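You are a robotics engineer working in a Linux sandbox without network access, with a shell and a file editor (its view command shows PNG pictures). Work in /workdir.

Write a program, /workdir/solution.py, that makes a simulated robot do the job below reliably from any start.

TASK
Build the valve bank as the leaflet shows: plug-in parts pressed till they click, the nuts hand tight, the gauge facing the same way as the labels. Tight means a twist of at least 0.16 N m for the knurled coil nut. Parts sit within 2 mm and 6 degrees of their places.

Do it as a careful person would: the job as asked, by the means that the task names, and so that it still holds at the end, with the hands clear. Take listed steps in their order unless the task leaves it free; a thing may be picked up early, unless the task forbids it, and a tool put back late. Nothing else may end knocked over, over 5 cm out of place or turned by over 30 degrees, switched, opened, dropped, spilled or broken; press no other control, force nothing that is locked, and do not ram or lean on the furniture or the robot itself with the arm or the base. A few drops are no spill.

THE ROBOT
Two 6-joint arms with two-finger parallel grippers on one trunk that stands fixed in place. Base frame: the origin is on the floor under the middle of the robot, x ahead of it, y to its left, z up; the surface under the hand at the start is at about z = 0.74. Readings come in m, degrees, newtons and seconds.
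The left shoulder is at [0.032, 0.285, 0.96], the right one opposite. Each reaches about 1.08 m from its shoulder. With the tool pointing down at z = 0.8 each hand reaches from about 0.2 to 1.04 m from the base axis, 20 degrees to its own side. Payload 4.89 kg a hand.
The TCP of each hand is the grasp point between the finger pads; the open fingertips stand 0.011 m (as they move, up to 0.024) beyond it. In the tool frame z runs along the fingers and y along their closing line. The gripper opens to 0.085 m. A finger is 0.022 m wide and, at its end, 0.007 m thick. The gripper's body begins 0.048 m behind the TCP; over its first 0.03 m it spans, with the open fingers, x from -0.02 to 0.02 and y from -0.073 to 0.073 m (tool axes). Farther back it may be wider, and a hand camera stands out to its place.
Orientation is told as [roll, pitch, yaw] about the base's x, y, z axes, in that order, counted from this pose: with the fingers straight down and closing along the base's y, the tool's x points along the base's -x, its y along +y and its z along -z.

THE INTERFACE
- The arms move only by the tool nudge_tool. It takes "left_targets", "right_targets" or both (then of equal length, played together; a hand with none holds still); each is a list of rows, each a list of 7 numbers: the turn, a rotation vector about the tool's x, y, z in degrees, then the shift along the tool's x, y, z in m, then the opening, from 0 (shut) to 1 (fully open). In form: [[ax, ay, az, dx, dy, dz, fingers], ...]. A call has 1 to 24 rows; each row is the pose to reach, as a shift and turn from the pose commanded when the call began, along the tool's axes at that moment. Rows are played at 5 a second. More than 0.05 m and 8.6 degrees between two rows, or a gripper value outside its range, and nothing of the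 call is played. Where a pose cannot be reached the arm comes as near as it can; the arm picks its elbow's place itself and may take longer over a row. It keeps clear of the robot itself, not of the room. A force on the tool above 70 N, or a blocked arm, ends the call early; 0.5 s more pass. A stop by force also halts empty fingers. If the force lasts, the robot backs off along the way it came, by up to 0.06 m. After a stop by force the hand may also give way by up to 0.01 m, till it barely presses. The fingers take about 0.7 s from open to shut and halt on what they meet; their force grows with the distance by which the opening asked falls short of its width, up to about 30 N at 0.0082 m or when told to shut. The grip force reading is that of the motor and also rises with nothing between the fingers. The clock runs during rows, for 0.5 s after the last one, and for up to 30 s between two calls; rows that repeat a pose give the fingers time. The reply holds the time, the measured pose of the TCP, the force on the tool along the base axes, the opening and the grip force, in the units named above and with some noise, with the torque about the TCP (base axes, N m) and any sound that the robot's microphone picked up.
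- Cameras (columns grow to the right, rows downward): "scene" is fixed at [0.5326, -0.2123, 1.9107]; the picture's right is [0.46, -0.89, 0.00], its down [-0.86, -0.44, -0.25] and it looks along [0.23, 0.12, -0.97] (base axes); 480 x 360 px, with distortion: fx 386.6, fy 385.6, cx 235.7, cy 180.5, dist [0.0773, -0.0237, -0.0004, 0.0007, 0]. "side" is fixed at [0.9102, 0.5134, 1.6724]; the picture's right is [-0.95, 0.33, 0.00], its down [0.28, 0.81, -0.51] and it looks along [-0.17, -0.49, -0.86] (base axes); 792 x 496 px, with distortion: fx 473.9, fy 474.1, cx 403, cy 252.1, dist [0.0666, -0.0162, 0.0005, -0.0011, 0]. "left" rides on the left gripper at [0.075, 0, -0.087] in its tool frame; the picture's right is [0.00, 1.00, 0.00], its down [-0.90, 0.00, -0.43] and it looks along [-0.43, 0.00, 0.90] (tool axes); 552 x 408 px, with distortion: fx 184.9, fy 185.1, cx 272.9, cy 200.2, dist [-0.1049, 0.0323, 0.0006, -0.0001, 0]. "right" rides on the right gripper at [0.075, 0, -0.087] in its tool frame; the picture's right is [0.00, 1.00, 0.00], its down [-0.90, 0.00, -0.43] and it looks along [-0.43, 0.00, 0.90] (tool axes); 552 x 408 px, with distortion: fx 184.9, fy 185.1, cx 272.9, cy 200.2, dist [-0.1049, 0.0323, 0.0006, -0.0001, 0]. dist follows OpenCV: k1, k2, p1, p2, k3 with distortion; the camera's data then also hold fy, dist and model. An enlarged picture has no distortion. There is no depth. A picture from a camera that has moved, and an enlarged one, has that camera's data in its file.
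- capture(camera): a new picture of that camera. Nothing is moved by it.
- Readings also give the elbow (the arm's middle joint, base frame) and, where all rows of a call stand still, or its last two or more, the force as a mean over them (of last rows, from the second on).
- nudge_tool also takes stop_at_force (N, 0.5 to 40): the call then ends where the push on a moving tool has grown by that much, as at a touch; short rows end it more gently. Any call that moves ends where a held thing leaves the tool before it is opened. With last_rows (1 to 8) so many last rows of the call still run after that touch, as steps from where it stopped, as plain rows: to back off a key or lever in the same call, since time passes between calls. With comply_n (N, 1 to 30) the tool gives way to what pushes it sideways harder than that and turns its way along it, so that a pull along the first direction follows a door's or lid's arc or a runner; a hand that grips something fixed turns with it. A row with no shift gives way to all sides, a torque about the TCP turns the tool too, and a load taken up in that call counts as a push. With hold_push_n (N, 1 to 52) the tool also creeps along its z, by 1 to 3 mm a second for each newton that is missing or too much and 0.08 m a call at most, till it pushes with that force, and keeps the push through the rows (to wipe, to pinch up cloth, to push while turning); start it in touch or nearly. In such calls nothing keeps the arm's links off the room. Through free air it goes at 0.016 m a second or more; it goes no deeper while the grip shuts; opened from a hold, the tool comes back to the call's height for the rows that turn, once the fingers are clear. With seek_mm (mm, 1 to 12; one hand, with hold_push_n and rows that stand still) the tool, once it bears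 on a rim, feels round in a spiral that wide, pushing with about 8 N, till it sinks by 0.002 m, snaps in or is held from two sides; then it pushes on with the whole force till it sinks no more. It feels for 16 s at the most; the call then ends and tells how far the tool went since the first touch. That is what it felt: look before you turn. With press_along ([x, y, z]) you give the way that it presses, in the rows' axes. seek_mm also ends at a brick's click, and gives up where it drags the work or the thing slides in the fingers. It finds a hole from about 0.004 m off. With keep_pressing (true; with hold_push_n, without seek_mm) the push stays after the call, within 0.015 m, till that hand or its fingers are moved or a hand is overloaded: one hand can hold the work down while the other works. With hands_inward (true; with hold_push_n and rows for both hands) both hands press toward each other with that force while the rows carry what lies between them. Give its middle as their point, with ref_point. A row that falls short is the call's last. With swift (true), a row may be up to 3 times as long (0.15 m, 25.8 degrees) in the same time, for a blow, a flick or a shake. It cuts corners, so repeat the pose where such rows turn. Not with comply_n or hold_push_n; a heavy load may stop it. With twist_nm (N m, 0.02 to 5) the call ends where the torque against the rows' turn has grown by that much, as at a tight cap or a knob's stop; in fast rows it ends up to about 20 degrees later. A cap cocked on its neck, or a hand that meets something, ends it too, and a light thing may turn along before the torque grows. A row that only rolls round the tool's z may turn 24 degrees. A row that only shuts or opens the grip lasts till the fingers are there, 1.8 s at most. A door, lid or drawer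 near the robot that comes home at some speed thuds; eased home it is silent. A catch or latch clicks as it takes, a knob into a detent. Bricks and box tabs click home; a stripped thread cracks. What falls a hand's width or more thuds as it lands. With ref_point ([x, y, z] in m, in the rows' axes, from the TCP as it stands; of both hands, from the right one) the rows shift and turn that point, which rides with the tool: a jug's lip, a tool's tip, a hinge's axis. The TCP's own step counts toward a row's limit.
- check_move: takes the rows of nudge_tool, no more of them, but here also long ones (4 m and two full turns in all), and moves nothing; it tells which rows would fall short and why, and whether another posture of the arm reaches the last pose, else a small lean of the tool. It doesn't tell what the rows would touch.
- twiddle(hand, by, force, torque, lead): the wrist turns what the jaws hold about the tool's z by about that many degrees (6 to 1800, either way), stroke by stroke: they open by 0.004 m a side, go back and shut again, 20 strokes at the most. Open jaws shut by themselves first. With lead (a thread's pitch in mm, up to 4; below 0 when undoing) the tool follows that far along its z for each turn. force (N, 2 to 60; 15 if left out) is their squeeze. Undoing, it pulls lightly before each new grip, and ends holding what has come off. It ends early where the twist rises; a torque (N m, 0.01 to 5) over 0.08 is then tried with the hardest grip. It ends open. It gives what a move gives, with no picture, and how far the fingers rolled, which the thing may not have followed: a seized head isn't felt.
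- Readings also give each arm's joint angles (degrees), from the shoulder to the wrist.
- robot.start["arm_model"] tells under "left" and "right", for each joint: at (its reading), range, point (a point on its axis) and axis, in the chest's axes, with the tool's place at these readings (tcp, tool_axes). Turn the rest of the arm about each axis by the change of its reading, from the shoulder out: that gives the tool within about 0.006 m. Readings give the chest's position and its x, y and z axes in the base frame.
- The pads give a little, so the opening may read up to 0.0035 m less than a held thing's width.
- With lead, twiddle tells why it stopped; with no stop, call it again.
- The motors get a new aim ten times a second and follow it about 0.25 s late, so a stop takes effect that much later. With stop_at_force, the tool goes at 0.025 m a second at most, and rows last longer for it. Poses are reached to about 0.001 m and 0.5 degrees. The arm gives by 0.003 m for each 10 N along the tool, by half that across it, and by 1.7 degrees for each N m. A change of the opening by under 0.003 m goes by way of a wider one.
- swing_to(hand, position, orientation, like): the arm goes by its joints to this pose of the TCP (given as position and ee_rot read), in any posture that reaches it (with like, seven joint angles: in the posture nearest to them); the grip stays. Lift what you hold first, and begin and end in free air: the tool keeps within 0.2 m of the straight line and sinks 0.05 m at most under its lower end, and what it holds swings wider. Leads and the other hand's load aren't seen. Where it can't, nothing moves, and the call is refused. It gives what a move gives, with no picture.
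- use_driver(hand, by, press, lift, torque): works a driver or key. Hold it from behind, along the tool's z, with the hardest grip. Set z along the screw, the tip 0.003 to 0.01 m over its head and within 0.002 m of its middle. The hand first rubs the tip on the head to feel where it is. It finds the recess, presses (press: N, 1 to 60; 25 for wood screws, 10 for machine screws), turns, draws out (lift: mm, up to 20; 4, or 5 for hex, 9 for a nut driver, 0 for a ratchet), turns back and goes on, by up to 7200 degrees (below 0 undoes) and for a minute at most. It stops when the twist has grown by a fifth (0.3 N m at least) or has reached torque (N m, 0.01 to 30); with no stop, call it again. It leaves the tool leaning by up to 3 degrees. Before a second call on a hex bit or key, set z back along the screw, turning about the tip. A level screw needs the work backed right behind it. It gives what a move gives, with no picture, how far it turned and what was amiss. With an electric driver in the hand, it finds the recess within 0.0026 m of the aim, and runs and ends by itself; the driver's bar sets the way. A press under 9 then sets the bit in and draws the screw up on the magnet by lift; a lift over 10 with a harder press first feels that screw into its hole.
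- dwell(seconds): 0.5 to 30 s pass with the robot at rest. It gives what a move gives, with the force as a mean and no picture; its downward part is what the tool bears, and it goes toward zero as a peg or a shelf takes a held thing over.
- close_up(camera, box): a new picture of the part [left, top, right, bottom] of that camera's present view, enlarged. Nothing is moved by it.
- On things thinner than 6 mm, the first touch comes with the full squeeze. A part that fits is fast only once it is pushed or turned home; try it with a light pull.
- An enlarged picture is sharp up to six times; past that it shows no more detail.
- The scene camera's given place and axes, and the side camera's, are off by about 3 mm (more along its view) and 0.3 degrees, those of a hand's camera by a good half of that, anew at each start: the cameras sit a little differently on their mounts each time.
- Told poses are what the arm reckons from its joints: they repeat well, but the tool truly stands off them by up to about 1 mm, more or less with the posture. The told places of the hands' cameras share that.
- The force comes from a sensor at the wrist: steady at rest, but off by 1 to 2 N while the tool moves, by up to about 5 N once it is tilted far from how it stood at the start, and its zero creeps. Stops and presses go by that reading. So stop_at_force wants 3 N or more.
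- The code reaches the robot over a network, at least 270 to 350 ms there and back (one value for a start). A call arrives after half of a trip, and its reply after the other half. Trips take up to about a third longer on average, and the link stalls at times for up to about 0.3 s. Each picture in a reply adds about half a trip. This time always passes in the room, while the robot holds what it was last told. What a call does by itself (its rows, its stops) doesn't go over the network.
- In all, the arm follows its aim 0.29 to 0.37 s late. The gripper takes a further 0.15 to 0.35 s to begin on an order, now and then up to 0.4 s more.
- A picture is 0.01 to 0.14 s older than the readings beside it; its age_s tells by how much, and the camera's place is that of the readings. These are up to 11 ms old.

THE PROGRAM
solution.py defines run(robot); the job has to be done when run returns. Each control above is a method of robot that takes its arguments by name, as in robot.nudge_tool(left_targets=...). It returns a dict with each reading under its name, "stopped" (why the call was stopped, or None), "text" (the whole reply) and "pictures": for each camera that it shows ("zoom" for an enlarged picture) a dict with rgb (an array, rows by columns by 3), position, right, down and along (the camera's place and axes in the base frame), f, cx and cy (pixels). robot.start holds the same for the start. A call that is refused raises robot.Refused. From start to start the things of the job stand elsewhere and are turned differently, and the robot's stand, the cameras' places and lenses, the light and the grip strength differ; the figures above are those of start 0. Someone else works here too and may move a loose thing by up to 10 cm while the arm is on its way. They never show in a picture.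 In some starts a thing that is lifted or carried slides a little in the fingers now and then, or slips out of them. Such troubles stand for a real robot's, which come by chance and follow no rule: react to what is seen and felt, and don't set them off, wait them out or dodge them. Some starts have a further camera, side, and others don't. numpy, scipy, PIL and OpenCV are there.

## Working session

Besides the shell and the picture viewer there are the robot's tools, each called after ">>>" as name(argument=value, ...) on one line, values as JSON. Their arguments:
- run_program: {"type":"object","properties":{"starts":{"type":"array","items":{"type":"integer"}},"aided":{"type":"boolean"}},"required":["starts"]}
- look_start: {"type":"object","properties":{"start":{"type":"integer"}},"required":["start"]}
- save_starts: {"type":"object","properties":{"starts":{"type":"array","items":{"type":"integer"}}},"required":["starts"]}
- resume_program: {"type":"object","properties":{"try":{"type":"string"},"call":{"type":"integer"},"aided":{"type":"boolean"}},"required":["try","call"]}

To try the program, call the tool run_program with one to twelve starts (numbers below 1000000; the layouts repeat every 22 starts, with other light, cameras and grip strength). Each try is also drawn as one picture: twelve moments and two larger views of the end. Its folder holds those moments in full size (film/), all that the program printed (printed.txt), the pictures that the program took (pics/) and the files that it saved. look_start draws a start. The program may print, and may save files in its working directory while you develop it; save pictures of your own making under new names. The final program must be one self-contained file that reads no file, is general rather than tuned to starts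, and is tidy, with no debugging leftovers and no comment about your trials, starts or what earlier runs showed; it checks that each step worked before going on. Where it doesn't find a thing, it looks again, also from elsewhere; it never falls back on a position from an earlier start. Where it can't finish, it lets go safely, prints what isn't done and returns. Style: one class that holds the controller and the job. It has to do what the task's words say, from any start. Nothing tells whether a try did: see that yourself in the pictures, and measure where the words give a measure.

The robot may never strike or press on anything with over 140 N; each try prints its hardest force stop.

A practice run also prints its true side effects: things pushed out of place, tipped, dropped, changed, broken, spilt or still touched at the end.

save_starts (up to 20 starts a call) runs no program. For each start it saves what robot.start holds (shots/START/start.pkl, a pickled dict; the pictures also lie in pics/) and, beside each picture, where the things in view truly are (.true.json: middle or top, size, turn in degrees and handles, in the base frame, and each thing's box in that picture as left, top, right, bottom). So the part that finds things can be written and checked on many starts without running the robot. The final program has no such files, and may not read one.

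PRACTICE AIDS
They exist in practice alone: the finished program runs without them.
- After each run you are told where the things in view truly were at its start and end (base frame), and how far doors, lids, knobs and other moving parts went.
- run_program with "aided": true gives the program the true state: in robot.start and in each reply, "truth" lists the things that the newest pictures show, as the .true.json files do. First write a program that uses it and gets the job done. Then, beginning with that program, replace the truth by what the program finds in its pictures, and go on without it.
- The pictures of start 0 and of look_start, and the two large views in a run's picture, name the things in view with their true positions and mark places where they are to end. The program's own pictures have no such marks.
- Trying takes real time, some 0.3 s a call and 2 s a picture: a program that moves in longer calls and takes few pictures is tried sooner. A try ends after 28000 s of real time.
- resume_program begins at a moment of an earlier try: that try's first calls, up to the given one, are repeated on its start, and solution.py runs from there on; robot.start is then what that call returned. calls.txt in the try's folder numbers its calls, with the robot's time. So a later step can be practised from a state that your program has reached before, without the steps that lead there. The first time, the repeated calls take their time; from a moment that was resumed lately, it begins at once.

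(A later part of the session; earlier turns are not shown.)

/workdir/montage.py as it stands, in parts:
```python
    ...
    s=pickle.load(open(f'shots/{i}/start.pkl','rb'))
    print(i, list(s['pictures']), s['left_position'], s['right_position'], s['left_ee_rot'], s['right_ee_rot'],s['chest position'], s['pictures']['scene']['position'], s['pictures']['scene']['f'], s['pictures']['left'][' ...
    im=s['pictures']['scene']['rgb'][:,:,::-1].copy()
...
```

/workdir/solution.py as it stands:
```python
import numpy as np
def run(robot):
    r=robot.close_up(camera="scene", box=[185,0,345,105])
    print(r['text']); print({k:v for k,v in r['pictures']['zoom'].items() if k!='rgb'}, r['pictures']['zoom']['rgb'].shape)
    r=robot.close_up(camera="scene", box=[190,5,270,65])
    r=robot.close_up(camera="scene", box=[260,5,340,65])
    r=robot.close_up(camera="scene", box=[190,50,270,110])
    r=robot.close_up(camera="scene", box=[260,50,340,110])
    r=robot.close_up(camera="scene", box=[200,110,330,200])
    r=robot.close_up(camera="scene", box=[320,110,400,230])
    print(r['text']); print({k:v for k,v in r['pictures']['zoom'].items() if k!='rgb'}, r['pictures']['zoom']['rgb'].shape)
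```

```bash
cd /workdir; ls -R runs/003_start21; cat runs/003_start21/printed.txt; cat runs/003_start21/calls.txt; python3 - <<'E'
import cv2,glob,numpy as np
fs=sorted(glob.glob('runs/003_start21/pics/*zoom.png'))
ims=[cv2.imread(f) for f in fs]
print([i.shape for i in ims])
ims=[cv2.resize(i,(960,720),interpolation=cv2.INTER_CUBIC) for i in ims]
cv2.imwrite('v.png',np.vstack([np.hstack(ims[1:3]),np.hstack(ims[3:5])]))
cv2.imwrite('v2.png',np.hstack(ims[5:7]))
E
```

```text
runs/003_start21:
calls.txt
film
film.png
pics
printed.txt
solution.py

runs/003_start21/film:
00_0s.png
01_0s.png
02_0s.png
03_0s.png
04_0s.png
05_0s.png
06_4s.png
07_4s.png
08_4s.png
09_4s.png
10_4s.png
11_4s.png

runs/003_start21/pics:
000_left.json
000_left.png
000_right.json
000_right.png
000_scene.json
000_scene.png
000_side.json
000_side.png
001_zoom.json
001_zoom.png
002_zoom.json
002_zoom.png
003_zoom.json
003_zoom.png
004_zoom.json
004_zoom.png
005_zoom.json
005_zoom.png
006_zoom.json
006_zoom.png
007_zoom.json
007_zoom.png
3.02 times; it has an f, cx and cy of its own
{'position': array([ 0.2244, -0.0786,  2.1742]), 'right': array([-0.0036, -1.    ,  0.    ]), 'down': array([-0.9346,  0.0034, -0.3557]), 'along': array([ 0.3557, -0.0013, -0.9346]), 'f': 1430.2, 'cx': 152.4, 'cy': 541.3, 'age_s': 0.032} (358, 480, 3)
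2.99 times; it has an f, cx and cy of its own
{'position': array([ 0.2244, -0.0786,  2.1742]), 'right': array([-0.0036, -1.    ,  0.    ]), 'down': array([-0.9346,  0.0034, -0.3557]), 'along': array([ 0.3557, -0.0013, -0.9346]), 'f': 1418.6, 'cx': -129.1, 'cy': 210.4, 'age_s': 0.038} (358, 480, 3)
1 0.3 s close_up
2 0.8 s close_up
3 1.4 s close_up
4 1.9 s close_up
5 2.5 s close_up
6 3.1 s close_up
7 3.7 s close_up
[(358, 480, 3), (358, 480, 3), (358, 480, 3), (358, 480, 3), (358, 480, 3), (358, 480, 3), (358, 480, 3)]
```

View /workdir/v.png

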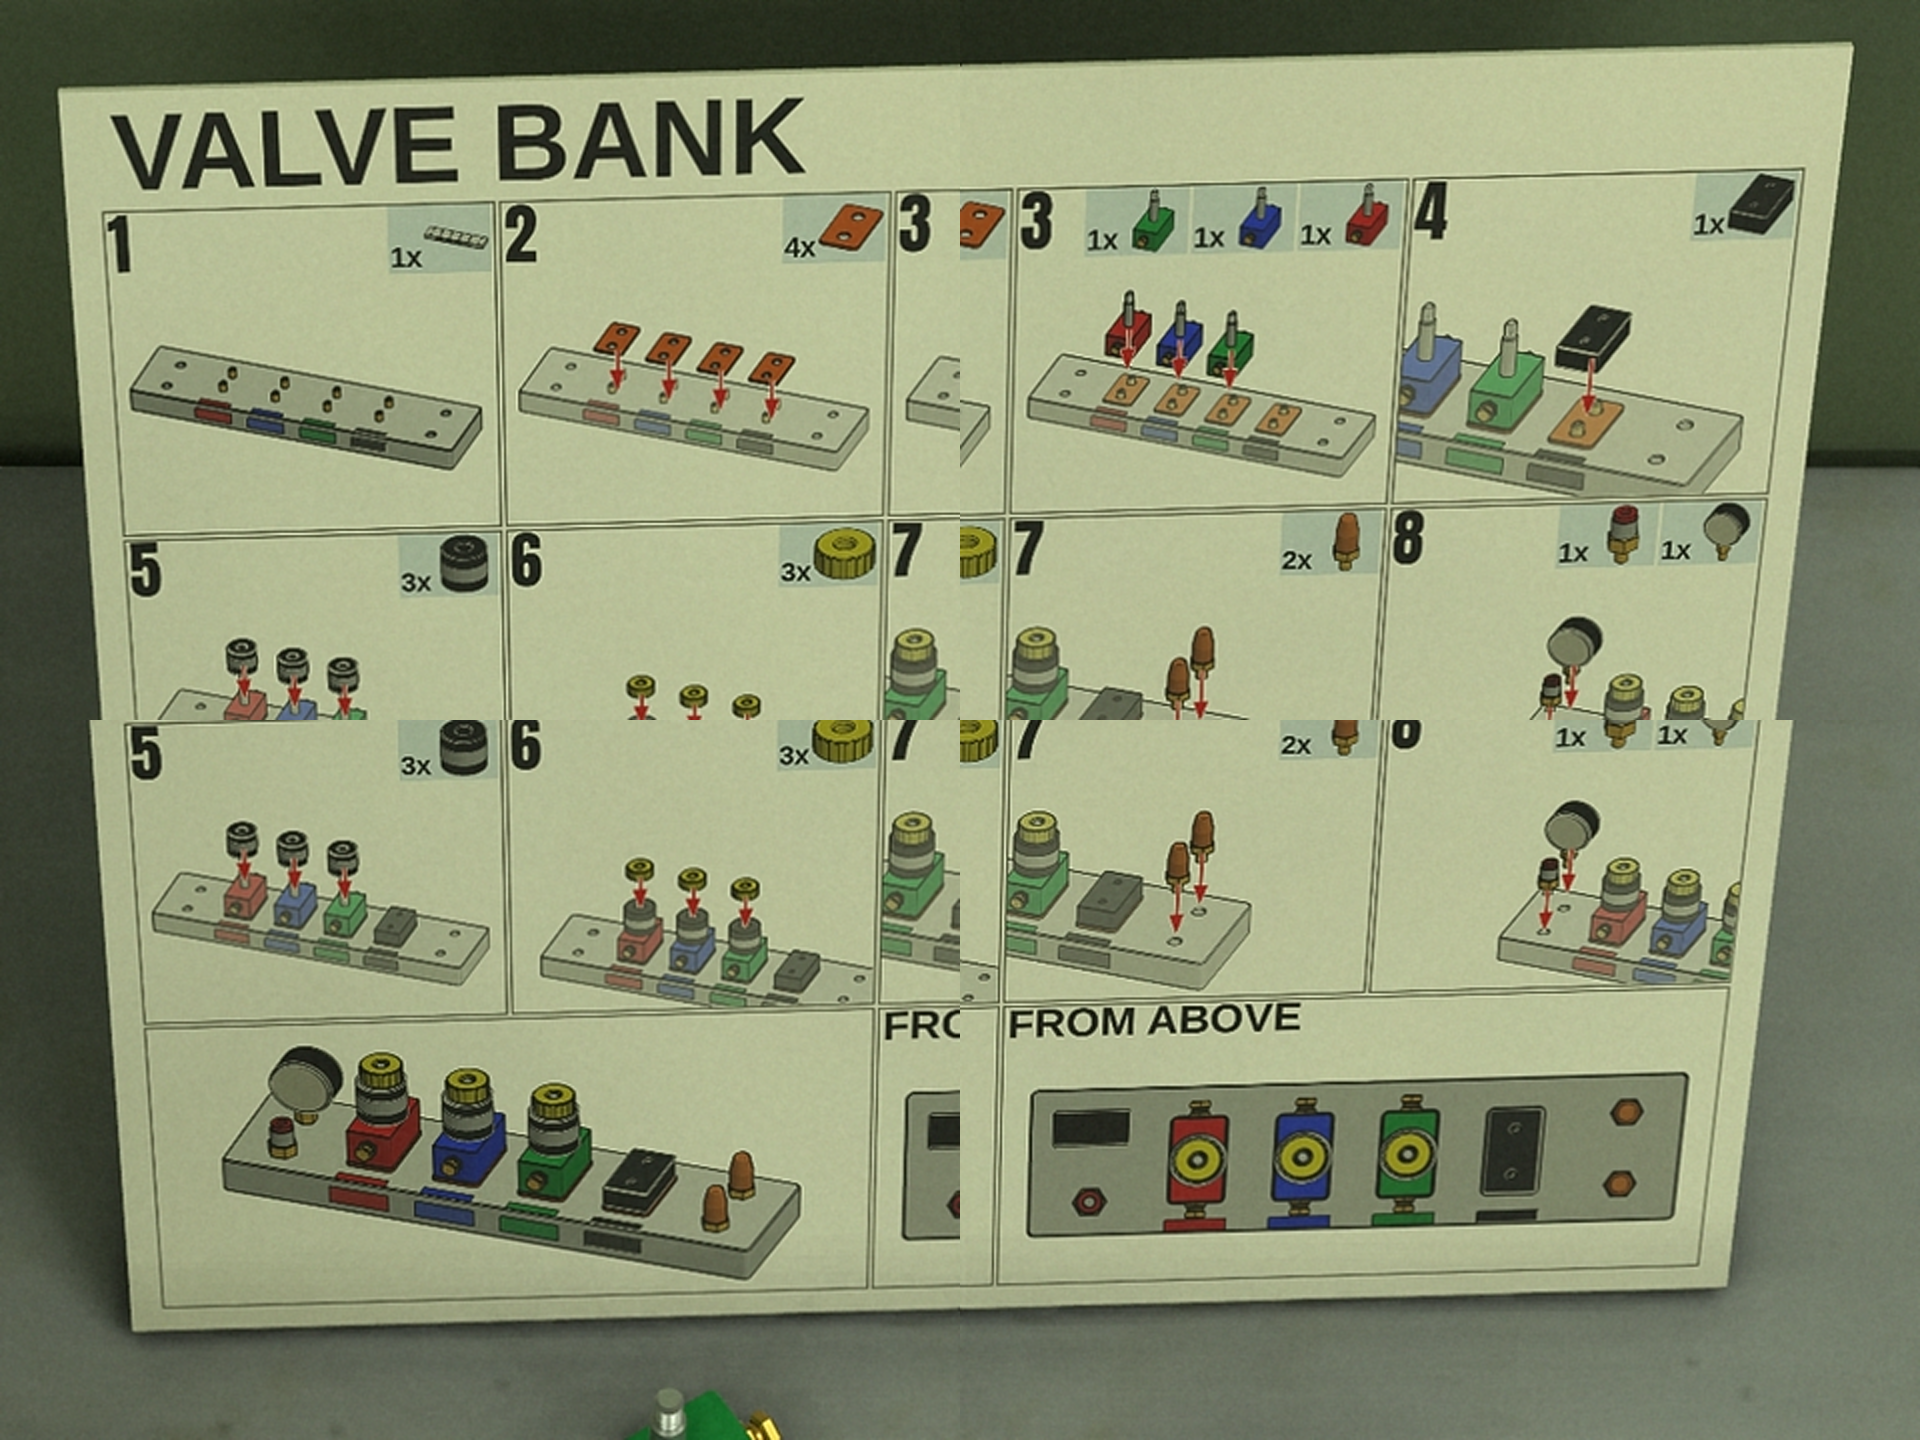

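View /workdir/v2.png

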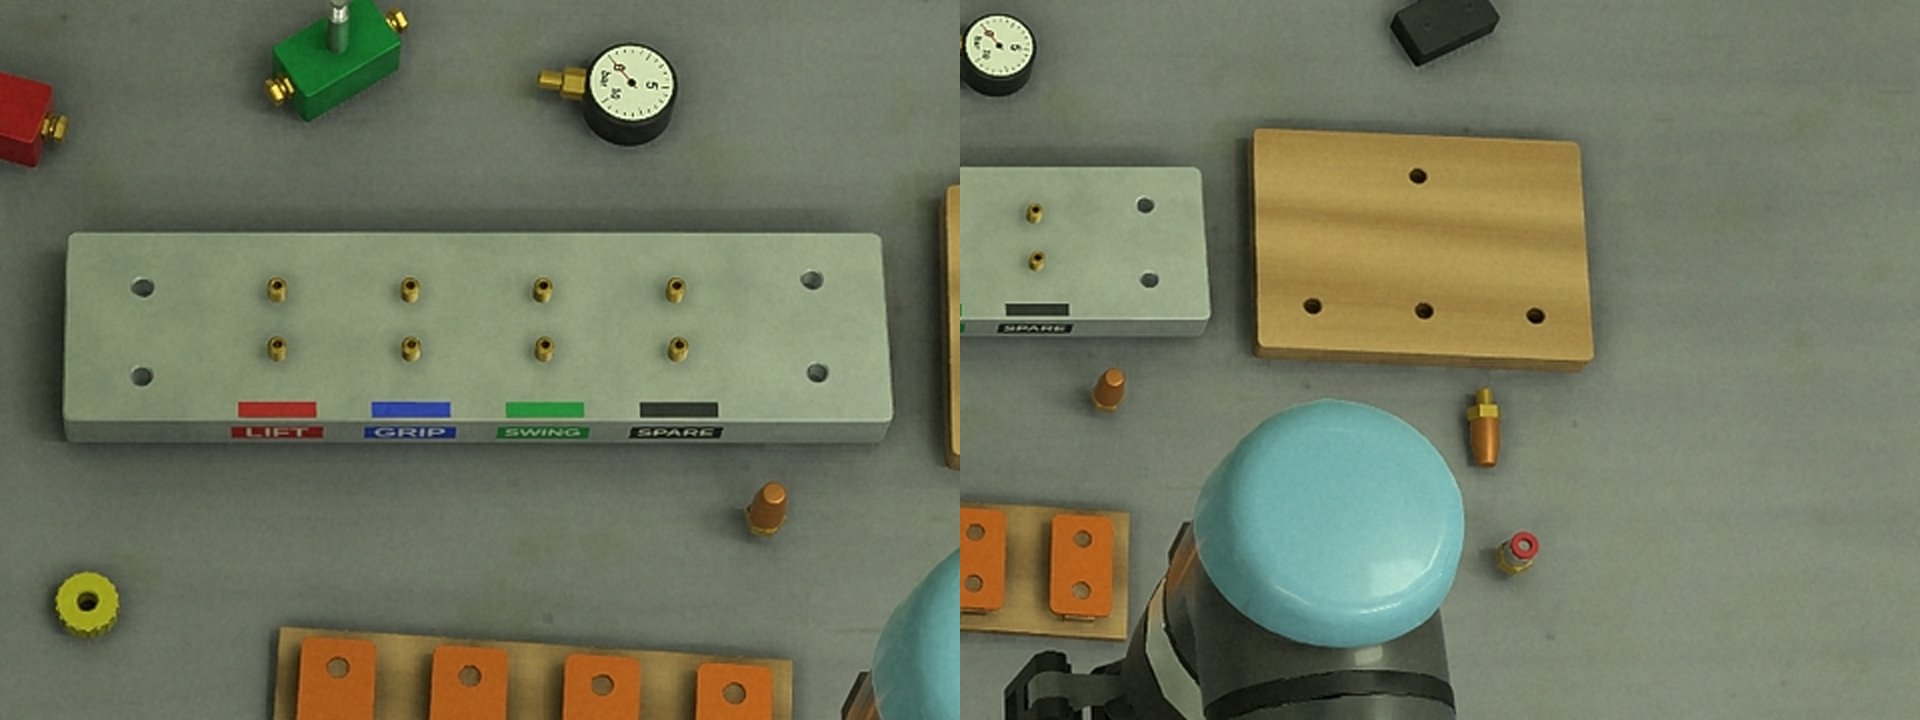

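```bash
cd /workdir; cat > util.py <<'E'
import pickle, json, glob, numpy as np, cv2
def load_start(i): return pickle.load(open(f'/workdir/shots/{i}/start.pkl','rb'))
def truth(i):
    T={}
    for f in glob.glob(f'/workdir/shots/{i}/pics/*.true.json'):
        for t in json.load(open(f))['things']:
            T[(t['name'],tuple(t['centre']))]=t
    return list(T.values())
def load_pic(path):
    path=path.replace('.png','').replace('.json','')
    d=json.load(open(path+'.json'))
    d['rgb']=cv2.imread(path+'.png')[:,:,::-1].copy()
    for k in('position','right','down','along'): d[k]=np.array(d[k])
    return d
def project(pic,P):
    q=(P-pic['position'])@np.array([pic['right'],pic['down'],pic['along']]).T
    x,y=q[...,0]/q[...,2],q[...,1]/q[...,2]
    if 'dist' in pic:
        k1,k2,p1,p2,k3=pic['dist']; r=x*x+y*y; s=1+r*(k1+r*(k2+r*k3))
        x,y=x*s+2*p1*x*y+p2*(r+2*x*x), y*s+p1*(r+2*y*y)+2*p2*x*y
    return np.stack([pic['f']*x+pic['cx'],pic.get('fy',pic['f'])*y+pic['cy']],-1)
def ortho(pic,x0,x1,y0,y1,z,res):
    xs=np.arange(x1,x0,-res); ys=np.arange(y1,y0,-res)
    X,Y=np.meshgrid(xs,ys,indexing='ij')
    uv=project(pic,np.stack([X,Y,np.full_like(X,z)],-1)).astype(np.float32)
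    return cv2.remap(pic['rgb'],uv[...,0],uv[...,1],cv2.INTER_CUBIC)
E
python3 - <<'E'
from util import *
ims=[]
for i in range(22):
    s=load_start(i)
    im=ortho(s['pictures']['scene'],0.5,1.3,-0.8,0.6,0.75,0.002)[:,:,::-1].copy()
    for c,col in (((0.06,0.42),(0,255,255)),((0.06,-0.42),(255,0,255))):
        cv2.circle(im,(int((0.6-c[1])/0.002),int((1.3-c[0])/0.002)),int(0.92/0.002),col,1)
    cv2.putText(im,str(i),(5,25),0,0.8,(0,255,255),2)
    ims.append(im[:400,:700])
ims+=[ims[0]*0]*2
for k in range(2):
    cv2.imwrite(f'm_o{k}.png',np.vstack([np.hstack(ims[k*12+r*3:k*12+r*3+3]) for r in range(4)]))
E
```

```text
(no output)
```

View /workdir/m_o0.png

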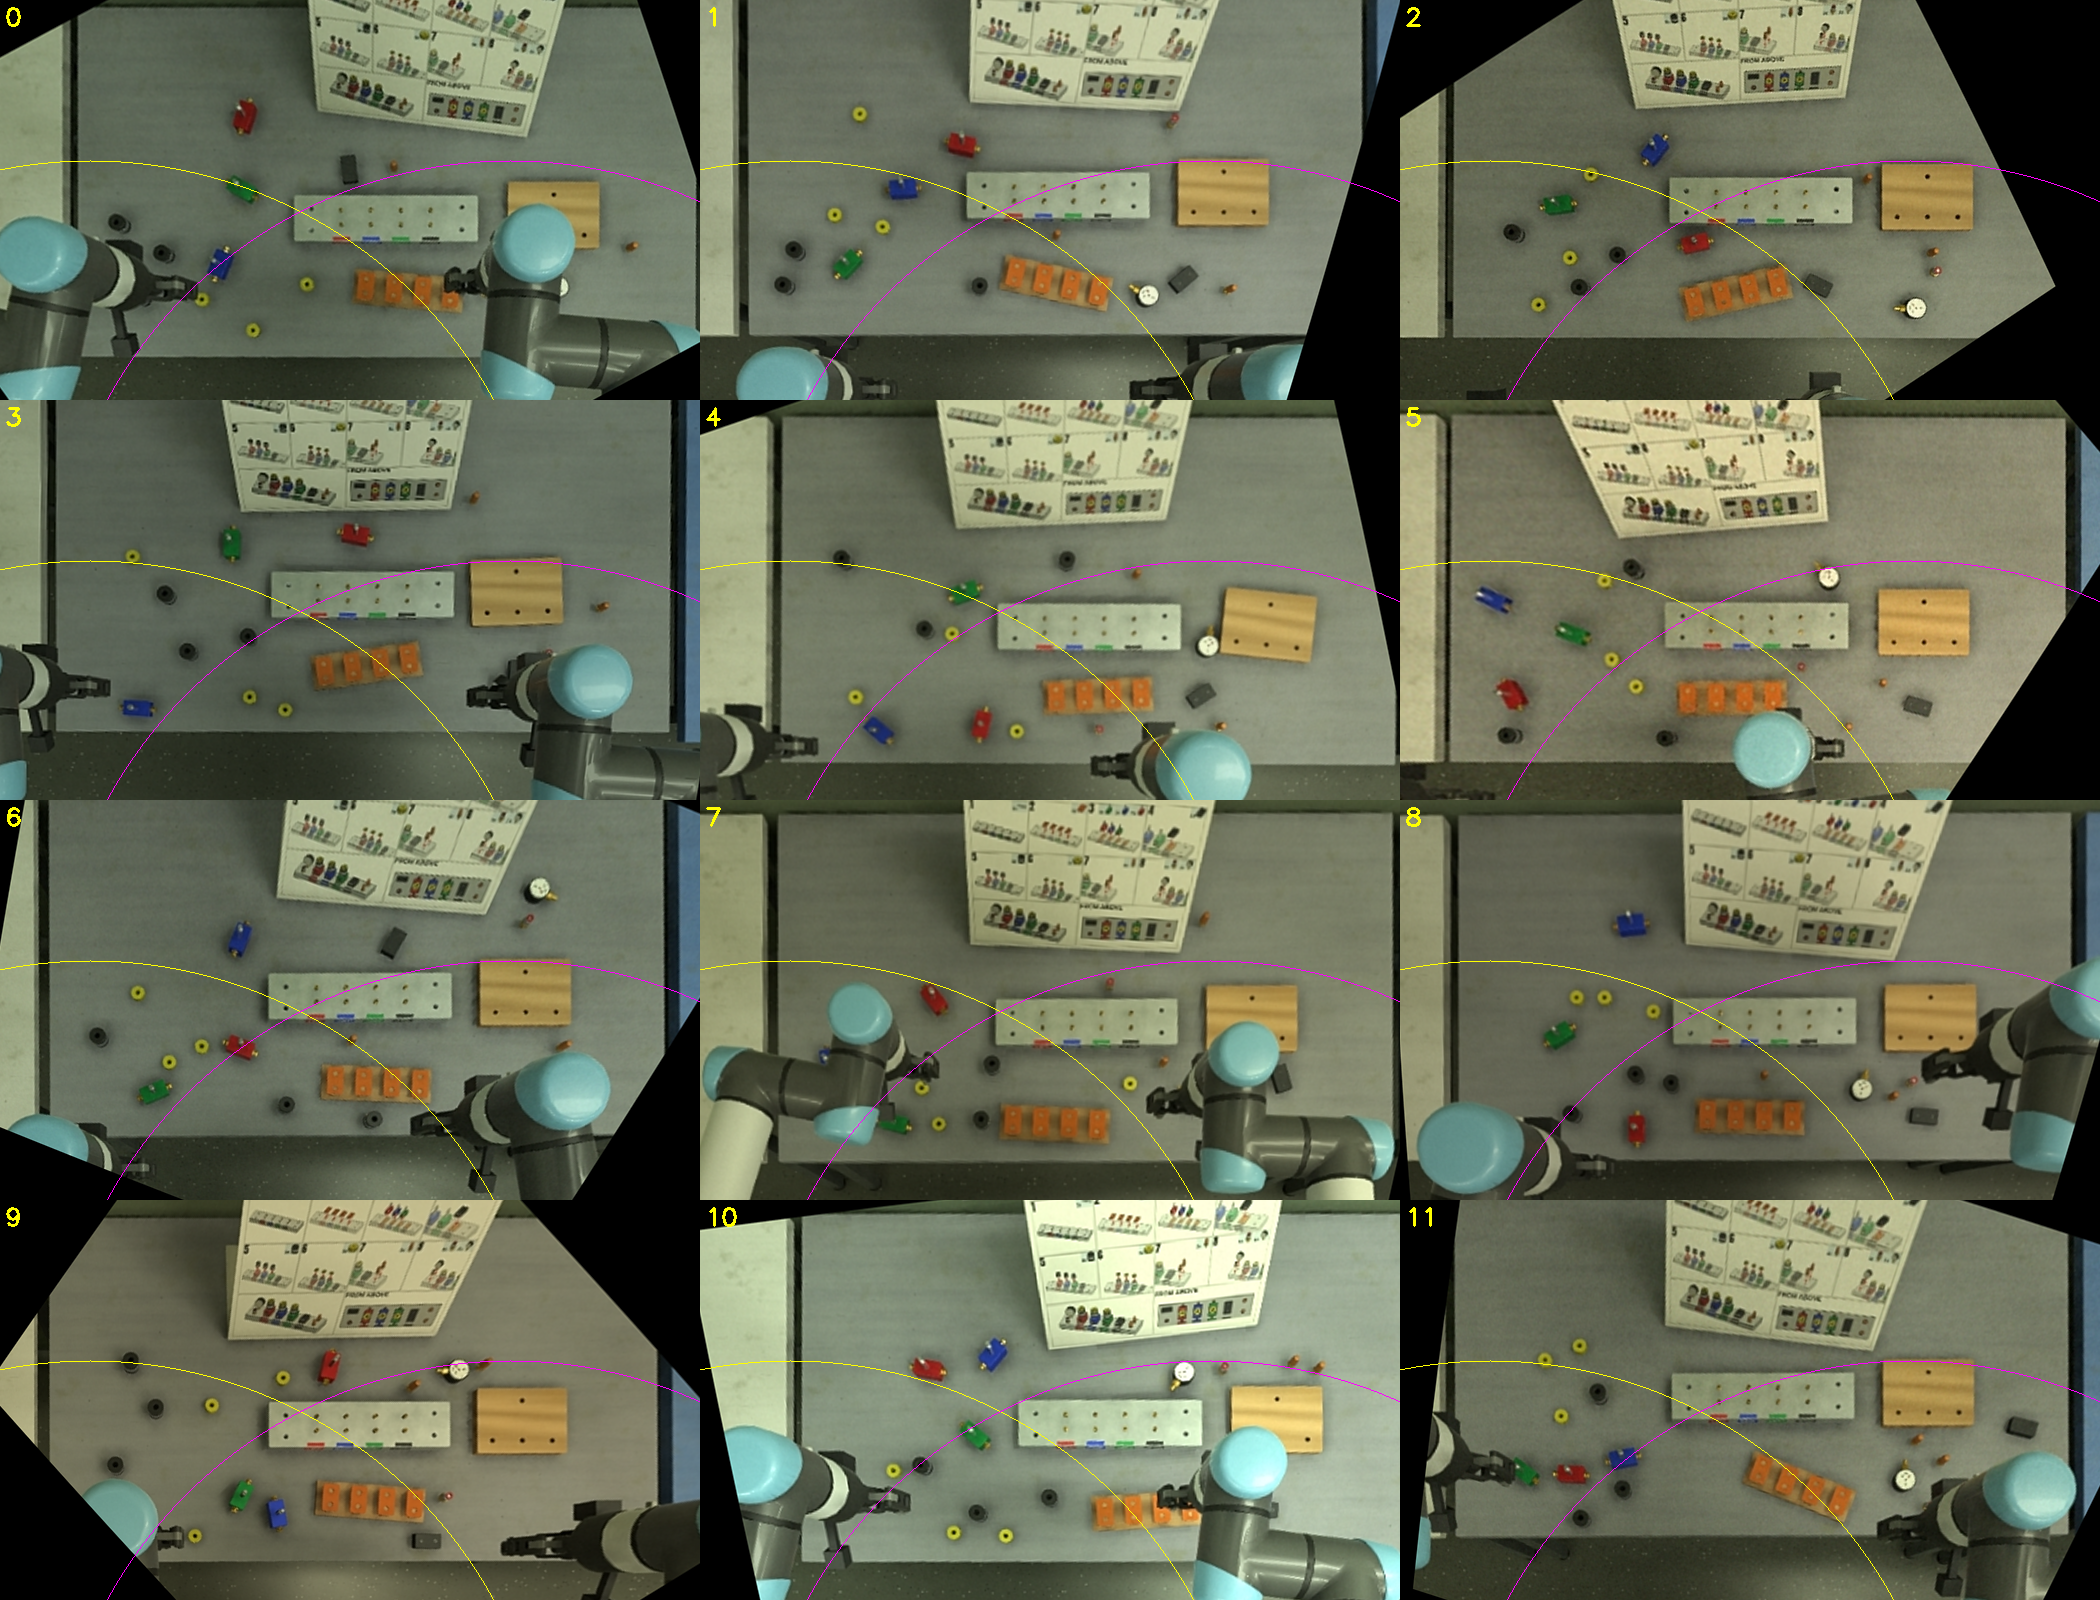

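View /workdir/m_o1.png

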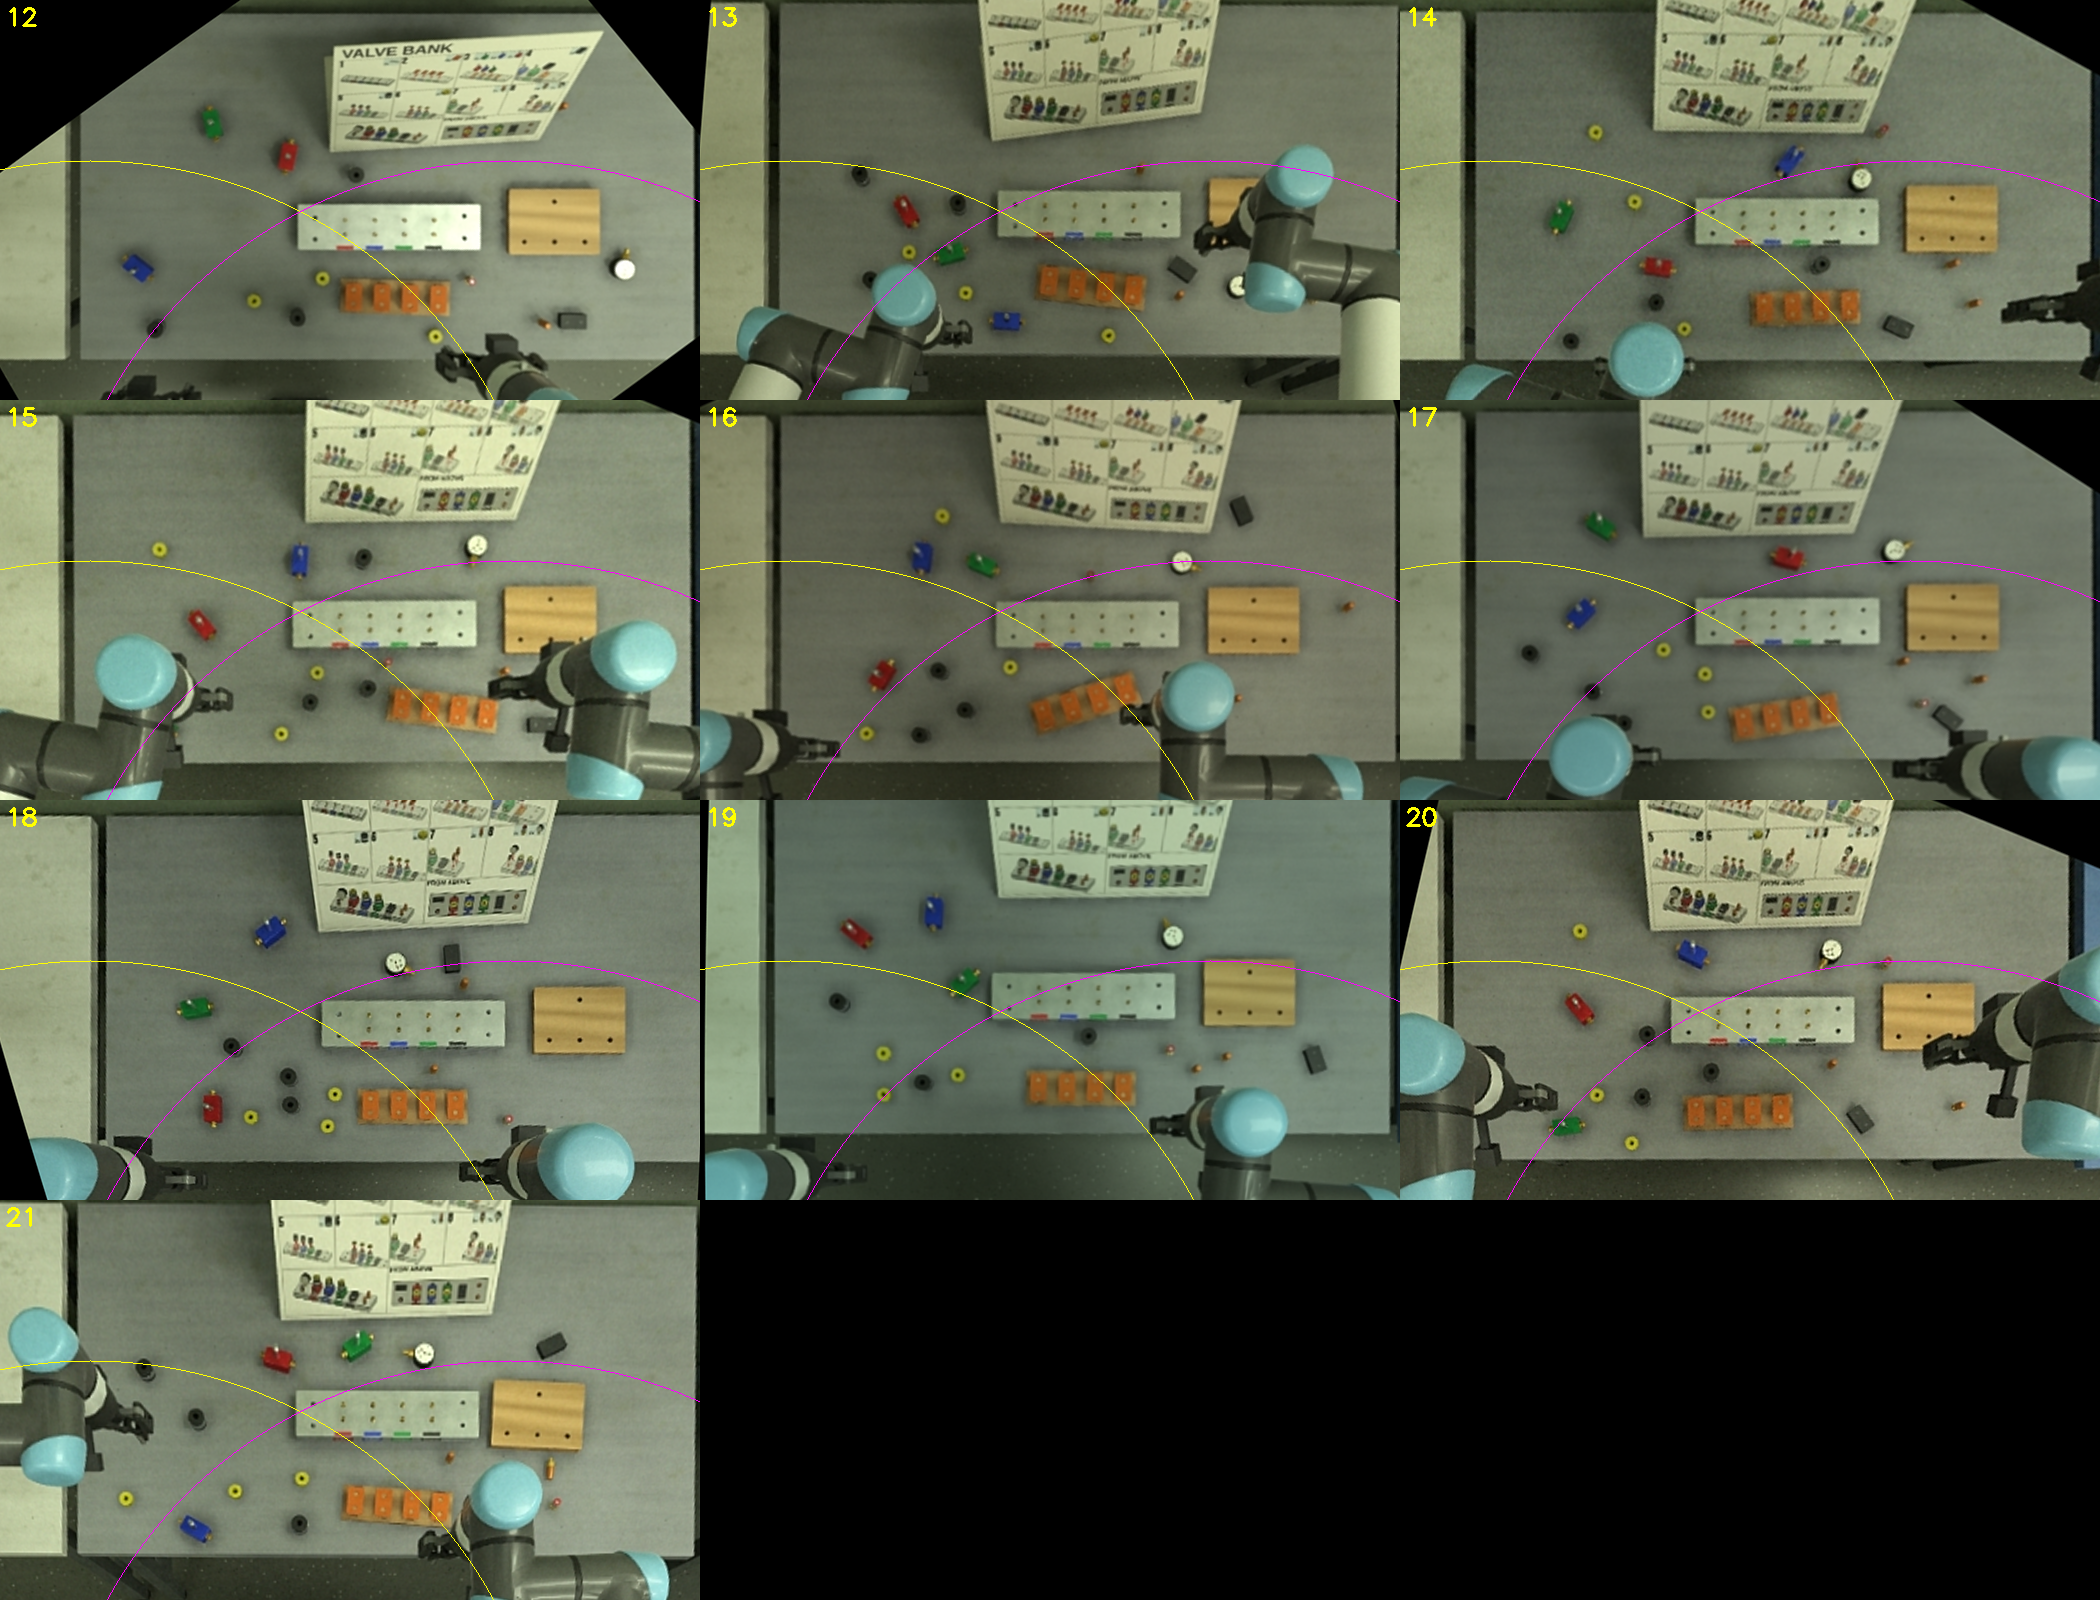

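```bash
cd /workdir; cat > base.py <<'E'
import numpy as np, time, pickle
from scipy.spatial.transform import Rotation as Rot
R0=np.diag([-1.,1,-1])
def rot(axis,deg): return Rot.from_rotvec(np.radians(deg)*np.asarray(axis,float)).as_matrix()
def ori(yaw=0,tilt=0): return rot((0,0,1),yaw)@rot((0,1,0),-tilt)@R0
def project(pic,P):
    q=(np.asarray(P)-pic['position'])@np.array([pic['right'],pic['down'],pic['along']]).T
    x,y=q[...,0]/q[...,2],q[...,1]/q[...,2]
    if 'dist' in pic:
        k1,k2,p1,p2,k3=pic['dist']; r=x*x+y*y; s=1+r*(k1+r*(k2+r*k3))
        x,y=x*s+2*p1*x*y+p2*(r+2*x*x), y*s+p1*(r+2*y*y)+2*p2*x*y
    return np.stack([pic['f']*x+pic['cx'],pic.get('fy',pic['f'])*y+pic['cy']],-1)
class B:
    def __init__(s,robot):
        s.robot=robot; s.r=robot.start; s.cmd={h:s.meas(h) for h in('left','right')}; s.open={h:min(1,s.r[h+'_finger_gap']/0.085) for h in ('left','right')}
        s.intr={h:dict(f=184.9,fy=185.1,cx=272.9,cy=200.2,dist=[-0.1049,0.0323,0.0006,-0.0001,0]) for h in('left','right')}
    def meas(s,h):
        return np.array(s.r[h+'_position']),Rot.from_euler('xyz',s.r[h+'_ee_rot'],degrees=True).as_matrix()@R0
    def move(s,h,p=None,R=None,o=None,step=0.04,hold=0,**kw):
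        p0,Q0=s.cmd[h]
        p=p0 if p is None else np.array(p,float); R=Q0 if R is None else R
        if o is not None: s.open[h]=o
        rv=Rot.from_matrix(Q0.T@R).as_rotvec()
        n=max(1,int(np.ceil(max(np.linalg.norm(p-p0)/step,np.degrees(np.linalg.norm(rv))/8))))
        poses=[(p0+(p-p0)*k/n,Q0@Rot.from_rotvec(rv*k/n).as_matrix()) for k in range(1,n+1)]
        poses+=[poses[-1]]*hold
        while poses:
            ch,poses=poses[:24],poses[24:]
            p0,Q0=s.cmd[h]
            rows=[[*np.degrees(Rot.from_matrix(Q0.T@Q).as_rotvec()),*(Q0.T@(q-p0)),s.open[h]] for q,Q in ch]
            rows=[[float(v) for v in r] for r in rows]
            t=time.time()
            s.r=s.robot.nudge_tool(**{h+'_targets':rows},**kw)
            s.cmd[h]=ch[-1]
            m,Q=s.meas(h)
            print(h,'t',s.r['time'],'real %.1f'%(time.time()-t),'pos',m,'err',np.round((m-ch[-1][0])*1000,1),np.round(np.degrees(Rot.from_matrix(Q@ch[-1][1].T).as_rotvec()),2),'F',s.r[h+'_wrist_force'],'T',s.r[h+'_ft_torque'],'gap',s.r[h+'_finger_gap'],s.r[h+'_gripper_force'],s.r['stopped'],list(s.r.get('pictures',{})), s.r.get('sound',''))
            if s.r['stopped']:
                print(s.r['text'])
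                s.cmd[h]=s.meas(h); break
        return s.r
    def cam(s,h):
        p,R=s.meas(h)
        al=np.array([-0.4308,0,0.9024]); dn=np.array([-0.9024,0,-0.4308])
        return dict(position=p+R@np.array([0.0755,0,-0.0875]),right=R[:,1],down=R@dn,along=R@al,**s.intr[h])
    def zoom(s,h,P,z=4):
        u,v=project(s.cam(h),P)
        w,hh=552/z/2,408/z/2
        u=np.clip(u,w,552-w); v=np.clip(v,hh,408-hh)
        t=time.time()
        r=s.robot.close_up(camera=h,box=[int(u-w),int(v-hh),int(u+w),int(v+hh)])
        print('zoom',r['text'][-80:],'real %.1f'%(time.time()-t))
        return r['pictures']['zoom']
    def view(s,h,P,yaw,tilt,d,z,ang=15):
        R=ori(yaw,tilt)
        a=np.radians(ang)
        c=np.array([0.0755,0,-0.0875])+d*np.array([-np.sin(a),0,np.cos(a)])
        s.move(h,np.array(P)-R@c,R)
        return s.zoom(h,P,z)
E
cat > body.py <<'E'
def run(robot):
    b=B(robot)
    r=b.move('right',[0.7,-0.2,0.95],ori(0,0))
    print(r['text']); print(r.keys())
    r=robot.capture(camera='right'); print(r['text']); print(r.keys())
    for P,yaw,tilt,d,z in [((0.87,-0.04,0.76),0,10,0.2,3),((0.87,-0.04,0.76),0,30,0.2,3),((0.87,-0.18,0.76),0,0,0.22,2),((0.87,-0.3,0.76),0,0,0.2,3),((0.87,-0.3,0.76),60,0,0.2,3),
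        ((0.674,-0.22,0.758),0,0,0.18,4),((0.674,-0.22,0.758),0,35,0.2,4),((0.674,-0.22,0.758),80,35,0.2,4),
        ((0.634,0.002,0.755),0,-10,0.18,6),((0.634,0.002,0.755),0,35,0.18,6),
        ((0.728,-0.002,0.746),0,-10,0.18,6),((0.728,-0.002,0.746),0,35,0.18,6),
        ((0.988,-0.11,0.773),0,35,0.2,4),((0.973,-0.233,0.751),0,20,0.2,4),((0.973,-0.233,0.751),0,40,0.22,4),
        ((0.994,-0.497,0.748),0,20,0.2,4),((0.676,-0.503,0.758),0,-10,0.18,6),((0.676,-0.503,0.758),0,40,0.2,6),
        ((0.762,-0.5,0.748),90,-10,0.18,6),((0.78,-0.3,0.758),0,40,0.2,6),((0.78,-0.3,0.758),0,-10,0.18,6)]:
        b.view('right',P,yaw,tilt,d,z)
    b.move('right',[0.7,-0.3,0.95],ori(0,0))
    for P,yaw,tilt,d,z in [((0.626,0.209,0.773),-29,-10,0.2,4),((0.626,0.209,0.773),-29,40,0.22,4),((0.626,0.209,0.773),61,40,0.22,4)]:
        b.view('left',P,yaw,tilt,d,z)
    print(robot.check_move(right_targets=[[0,0,0,-0.4,0,0,1]])['text'])
E
cat base.py body.py > solution.py
```

```text
(no output)
```

>>> run_program(starts=[21])

```text
start 21: the program ran to its end; ended at 83 s after 52 calls; force stops 0; side effects: none; picture: runs/004_start21/film.png
truly, at the start (base frame, m): valve gasket middle [0.682, -0.108, 0.758], turned -94.0 degrees; valve gasket middle [0.678, -0.164, 0.758], turned -94.0 degrees; valve gasket middle [0.674, -0.22, 0.758], turned -94.0 degrees; valve gasket middle [0.67, -0.276, 0.758], turned -94.0 degrees; solenoid coil middle [0.842, 0.206, 0.755], turned -172.0 degrees; solenoid coil middle [0.634, 0.002, 0.755], turned 146.0 degrees; solenoid coil middle [0.939, 0.308, 0.755], turned 94.0 degrees; plug-in valve middle [0.961, 0.046, 0.773], turned -17.0 degrees; plug-in valve middle [0.626, 0.209, 0.773], turned -29.0 degrees;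 plug-in valve middle [0.988, -0.11, 0.773], turned 33.0 degrees; knurled coil nut middle [0.728, -0.002, 0.746], turned 143.0 degrees; knurled coil nut middle [0.687, 0.348, 0.746], turned -112.0 degrees; knurled coil nut middle [0.702, 0.131, 0.746], turned -22.0 degrees; blanking block middle [0.994, -0.497, 0.748], turned 26.0 degrees; manifold gauge middle [0.973, -0.233, 0.751], turned 171.0 degrees; supply coupling middle [0.676, -0.503, 0.758], turned -65.0 degrees
truly, at the end (base frame, m): valve gasket middle [0.682, -0.108, 0.758], turned -94.0 degrees; valve gasket middle [0.678, -0.164, 0.758], turned -94.0 degrees; valve gasket middle [0.674, -0.22, 0.758], turned -94.0 degrees; valve gasket middle [0.67, -0.276, 0.758], turned -94.0 degrees; solenoid coil middle [0.842, 0.206, 0.755], turned -172.0 degrees; solenoid coil middle [0.634, 0.002, 0.755], turned 146.0 degrees; solenoid coil middle [0.939, 0.308, 0.755], turned 94.0 degrees; plug-in valve middle [0.961, 0.046, 0.773], turned -17.0 degrees; plug-in valve middle [0.626, 0.209, 0.773], turned -29.0 degrees; plug-in valve middle [0.988, -0.11, 0.773], turned 33.0 degrees; knurled coil nut middle [0.728, -0.002, 0.746], turned 143.0 degrees; knurled coil nut middle [0.687, 0.348, 0.746], turned -112.0 degrees; knurled coil nut middle [0.702, 0.131, 0.746], turned -22.0 degrees; blanking block middle [0.994, -0.497, 0.748], turned 26.0 degrees; manifold gauge middle [0.973, -0.233, 0.751], turned 171.0 degrees; supply coupling middle [0.676, -0.503, 0.758], turned -65.0 degrees
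d cy of its own real 1.2
right t 48.1 real 1.0 pos [ 0.9071 -0.2324  0.8593] err [0.2 0.6 0.6] [ 0.  -0.2  0.2] F [1.6, 2.0, -2.0] T [-0.1, -0.01, -0.18] gap 0.0851 0.0 None [] 
zoom 3.86 times; it has an f, cx and cy of its own real 1.3
right t 51.2 real 1.5 pos [ 0.9803 -0.496   0.856 ] err [0.1 1.  0.6] [ 0.09 -0.2   0.23] F [1.1, 1.0, -0.6] T [-0.07, 0.12, -0.04] gap 0.0851 0.3 None [] 
zoom 3.86 times; it has an f, cx and cy of its own real 0.9
right t 54.2 real 1.5 pos [ 0.7198 -0.5023  0.8382] err [0.3 0.7 0.2] [0.2  0.   0.07] F [-0.7, -1.0, 0.1] T [0.12, -0.09, -0.04] gap 0.0851 0.1 None [] 
zoom 5.88 times; it has an f, cx and cy of its own real 1.4
right t 57.4 real 1.6 pos [ 0.6269 -0.502   0.8547] err [0.7 1.  0.5] [-0.08  0.   -0.06] F [0.7, 2.3, -1.8] T [-0.13, -0.08, -0.18] gap 0.0851 0.1 None [] 
zoom 5.88 times; it has an f, cx and cy of its own real 1.0
right t 62.5 real 2.8 pos [ 0.7626 -0.4565  0.8279] err [ 0.6  0.  -0.1] [ 0.2   0.2  -0.03] F [-0.6, 0.5, -0.7] T [-0.07, -0.08, 0.0] gap 0.0851 0.0 None [] 
zoom 5.88 times; it has an f, cx and cy of its own real 1.3
right t 66.7 real 2.1 pos [ 0.7298 -0.3005  0.8546] err [-0.4 -0.5  0.4] [ 0.31 -0.2   0.06] F [1.4, 1.8, -2.0] T [-0.06, -0.05, -0.13] gap 0.0851 0.1 None [] 
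zoom 5.88 times; it has an f, cx and cy of its own real 1.1
right t 69.7 real 1.7 pos [ 0.823  -0.3003  0.8382] err [-0.5 -0.3  0.2] [0.2  0.1  0.17] F [-0.3, 0.6, 0.3] T [-0.11, -0.06, 0.01] gap 0.0851 0.0 None [] 
zoom 5.88 times; it has an f, cx and cy of its own real 1.4
right t 72.5 real 1.5 pos [ 0.6997 -0.3003  0.9499] err [-0.3 -0.3 -0.1] [0.2 0.  0.1] F [-0.9, 0.2, -0.6] T [-0.01, -0.12, -0.01] gap 0.0851 0.0 None [] 
left t 74.5 real 1.2 pos [0.6621 0.189  0.8726] err [-0.4  0.2 -0.4] [ 0.09 -0.05 -0.12] F [0.1, 0.1, 0.9] T [0.0, 0.01, 0.0] gap 0.0851 0.1 None [] 
zoom 3.86 times; it has an f, cx and cy of its own real 1.0
left t 77.6 real 2.0 pos [0.5685 0.2416 0.8805] err [ 0.3  0.5 -0.2] [ 0.13 -0.07  0.03] F [3.4, -1.2, 0.6] T [0.12, 0.32, -0.05] gap 0.0851 0.1 None [] 
zoom 3.86 times; it has an f, cx and cy of its own real 1.1
left t 81.6 real 2.0 pos [0.594  0.1512 0.8808] err [0.1 0.  0.1] [ 0.28 -0.33  0.27] F [-0.6, 0.1, 0.3] T [0.0, -0.14, -0.06] gap 0.0851 0.0 None [] 
zoom 3.86 times; it has an f, cx and cy of its own real 1.3
right hand would fall short: row 1 (row 1: joint 3 at its end (1 is at the shoulder); short by 0.154 m and 0.0 degrees; no clear posture reaches the last pose from here)
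```

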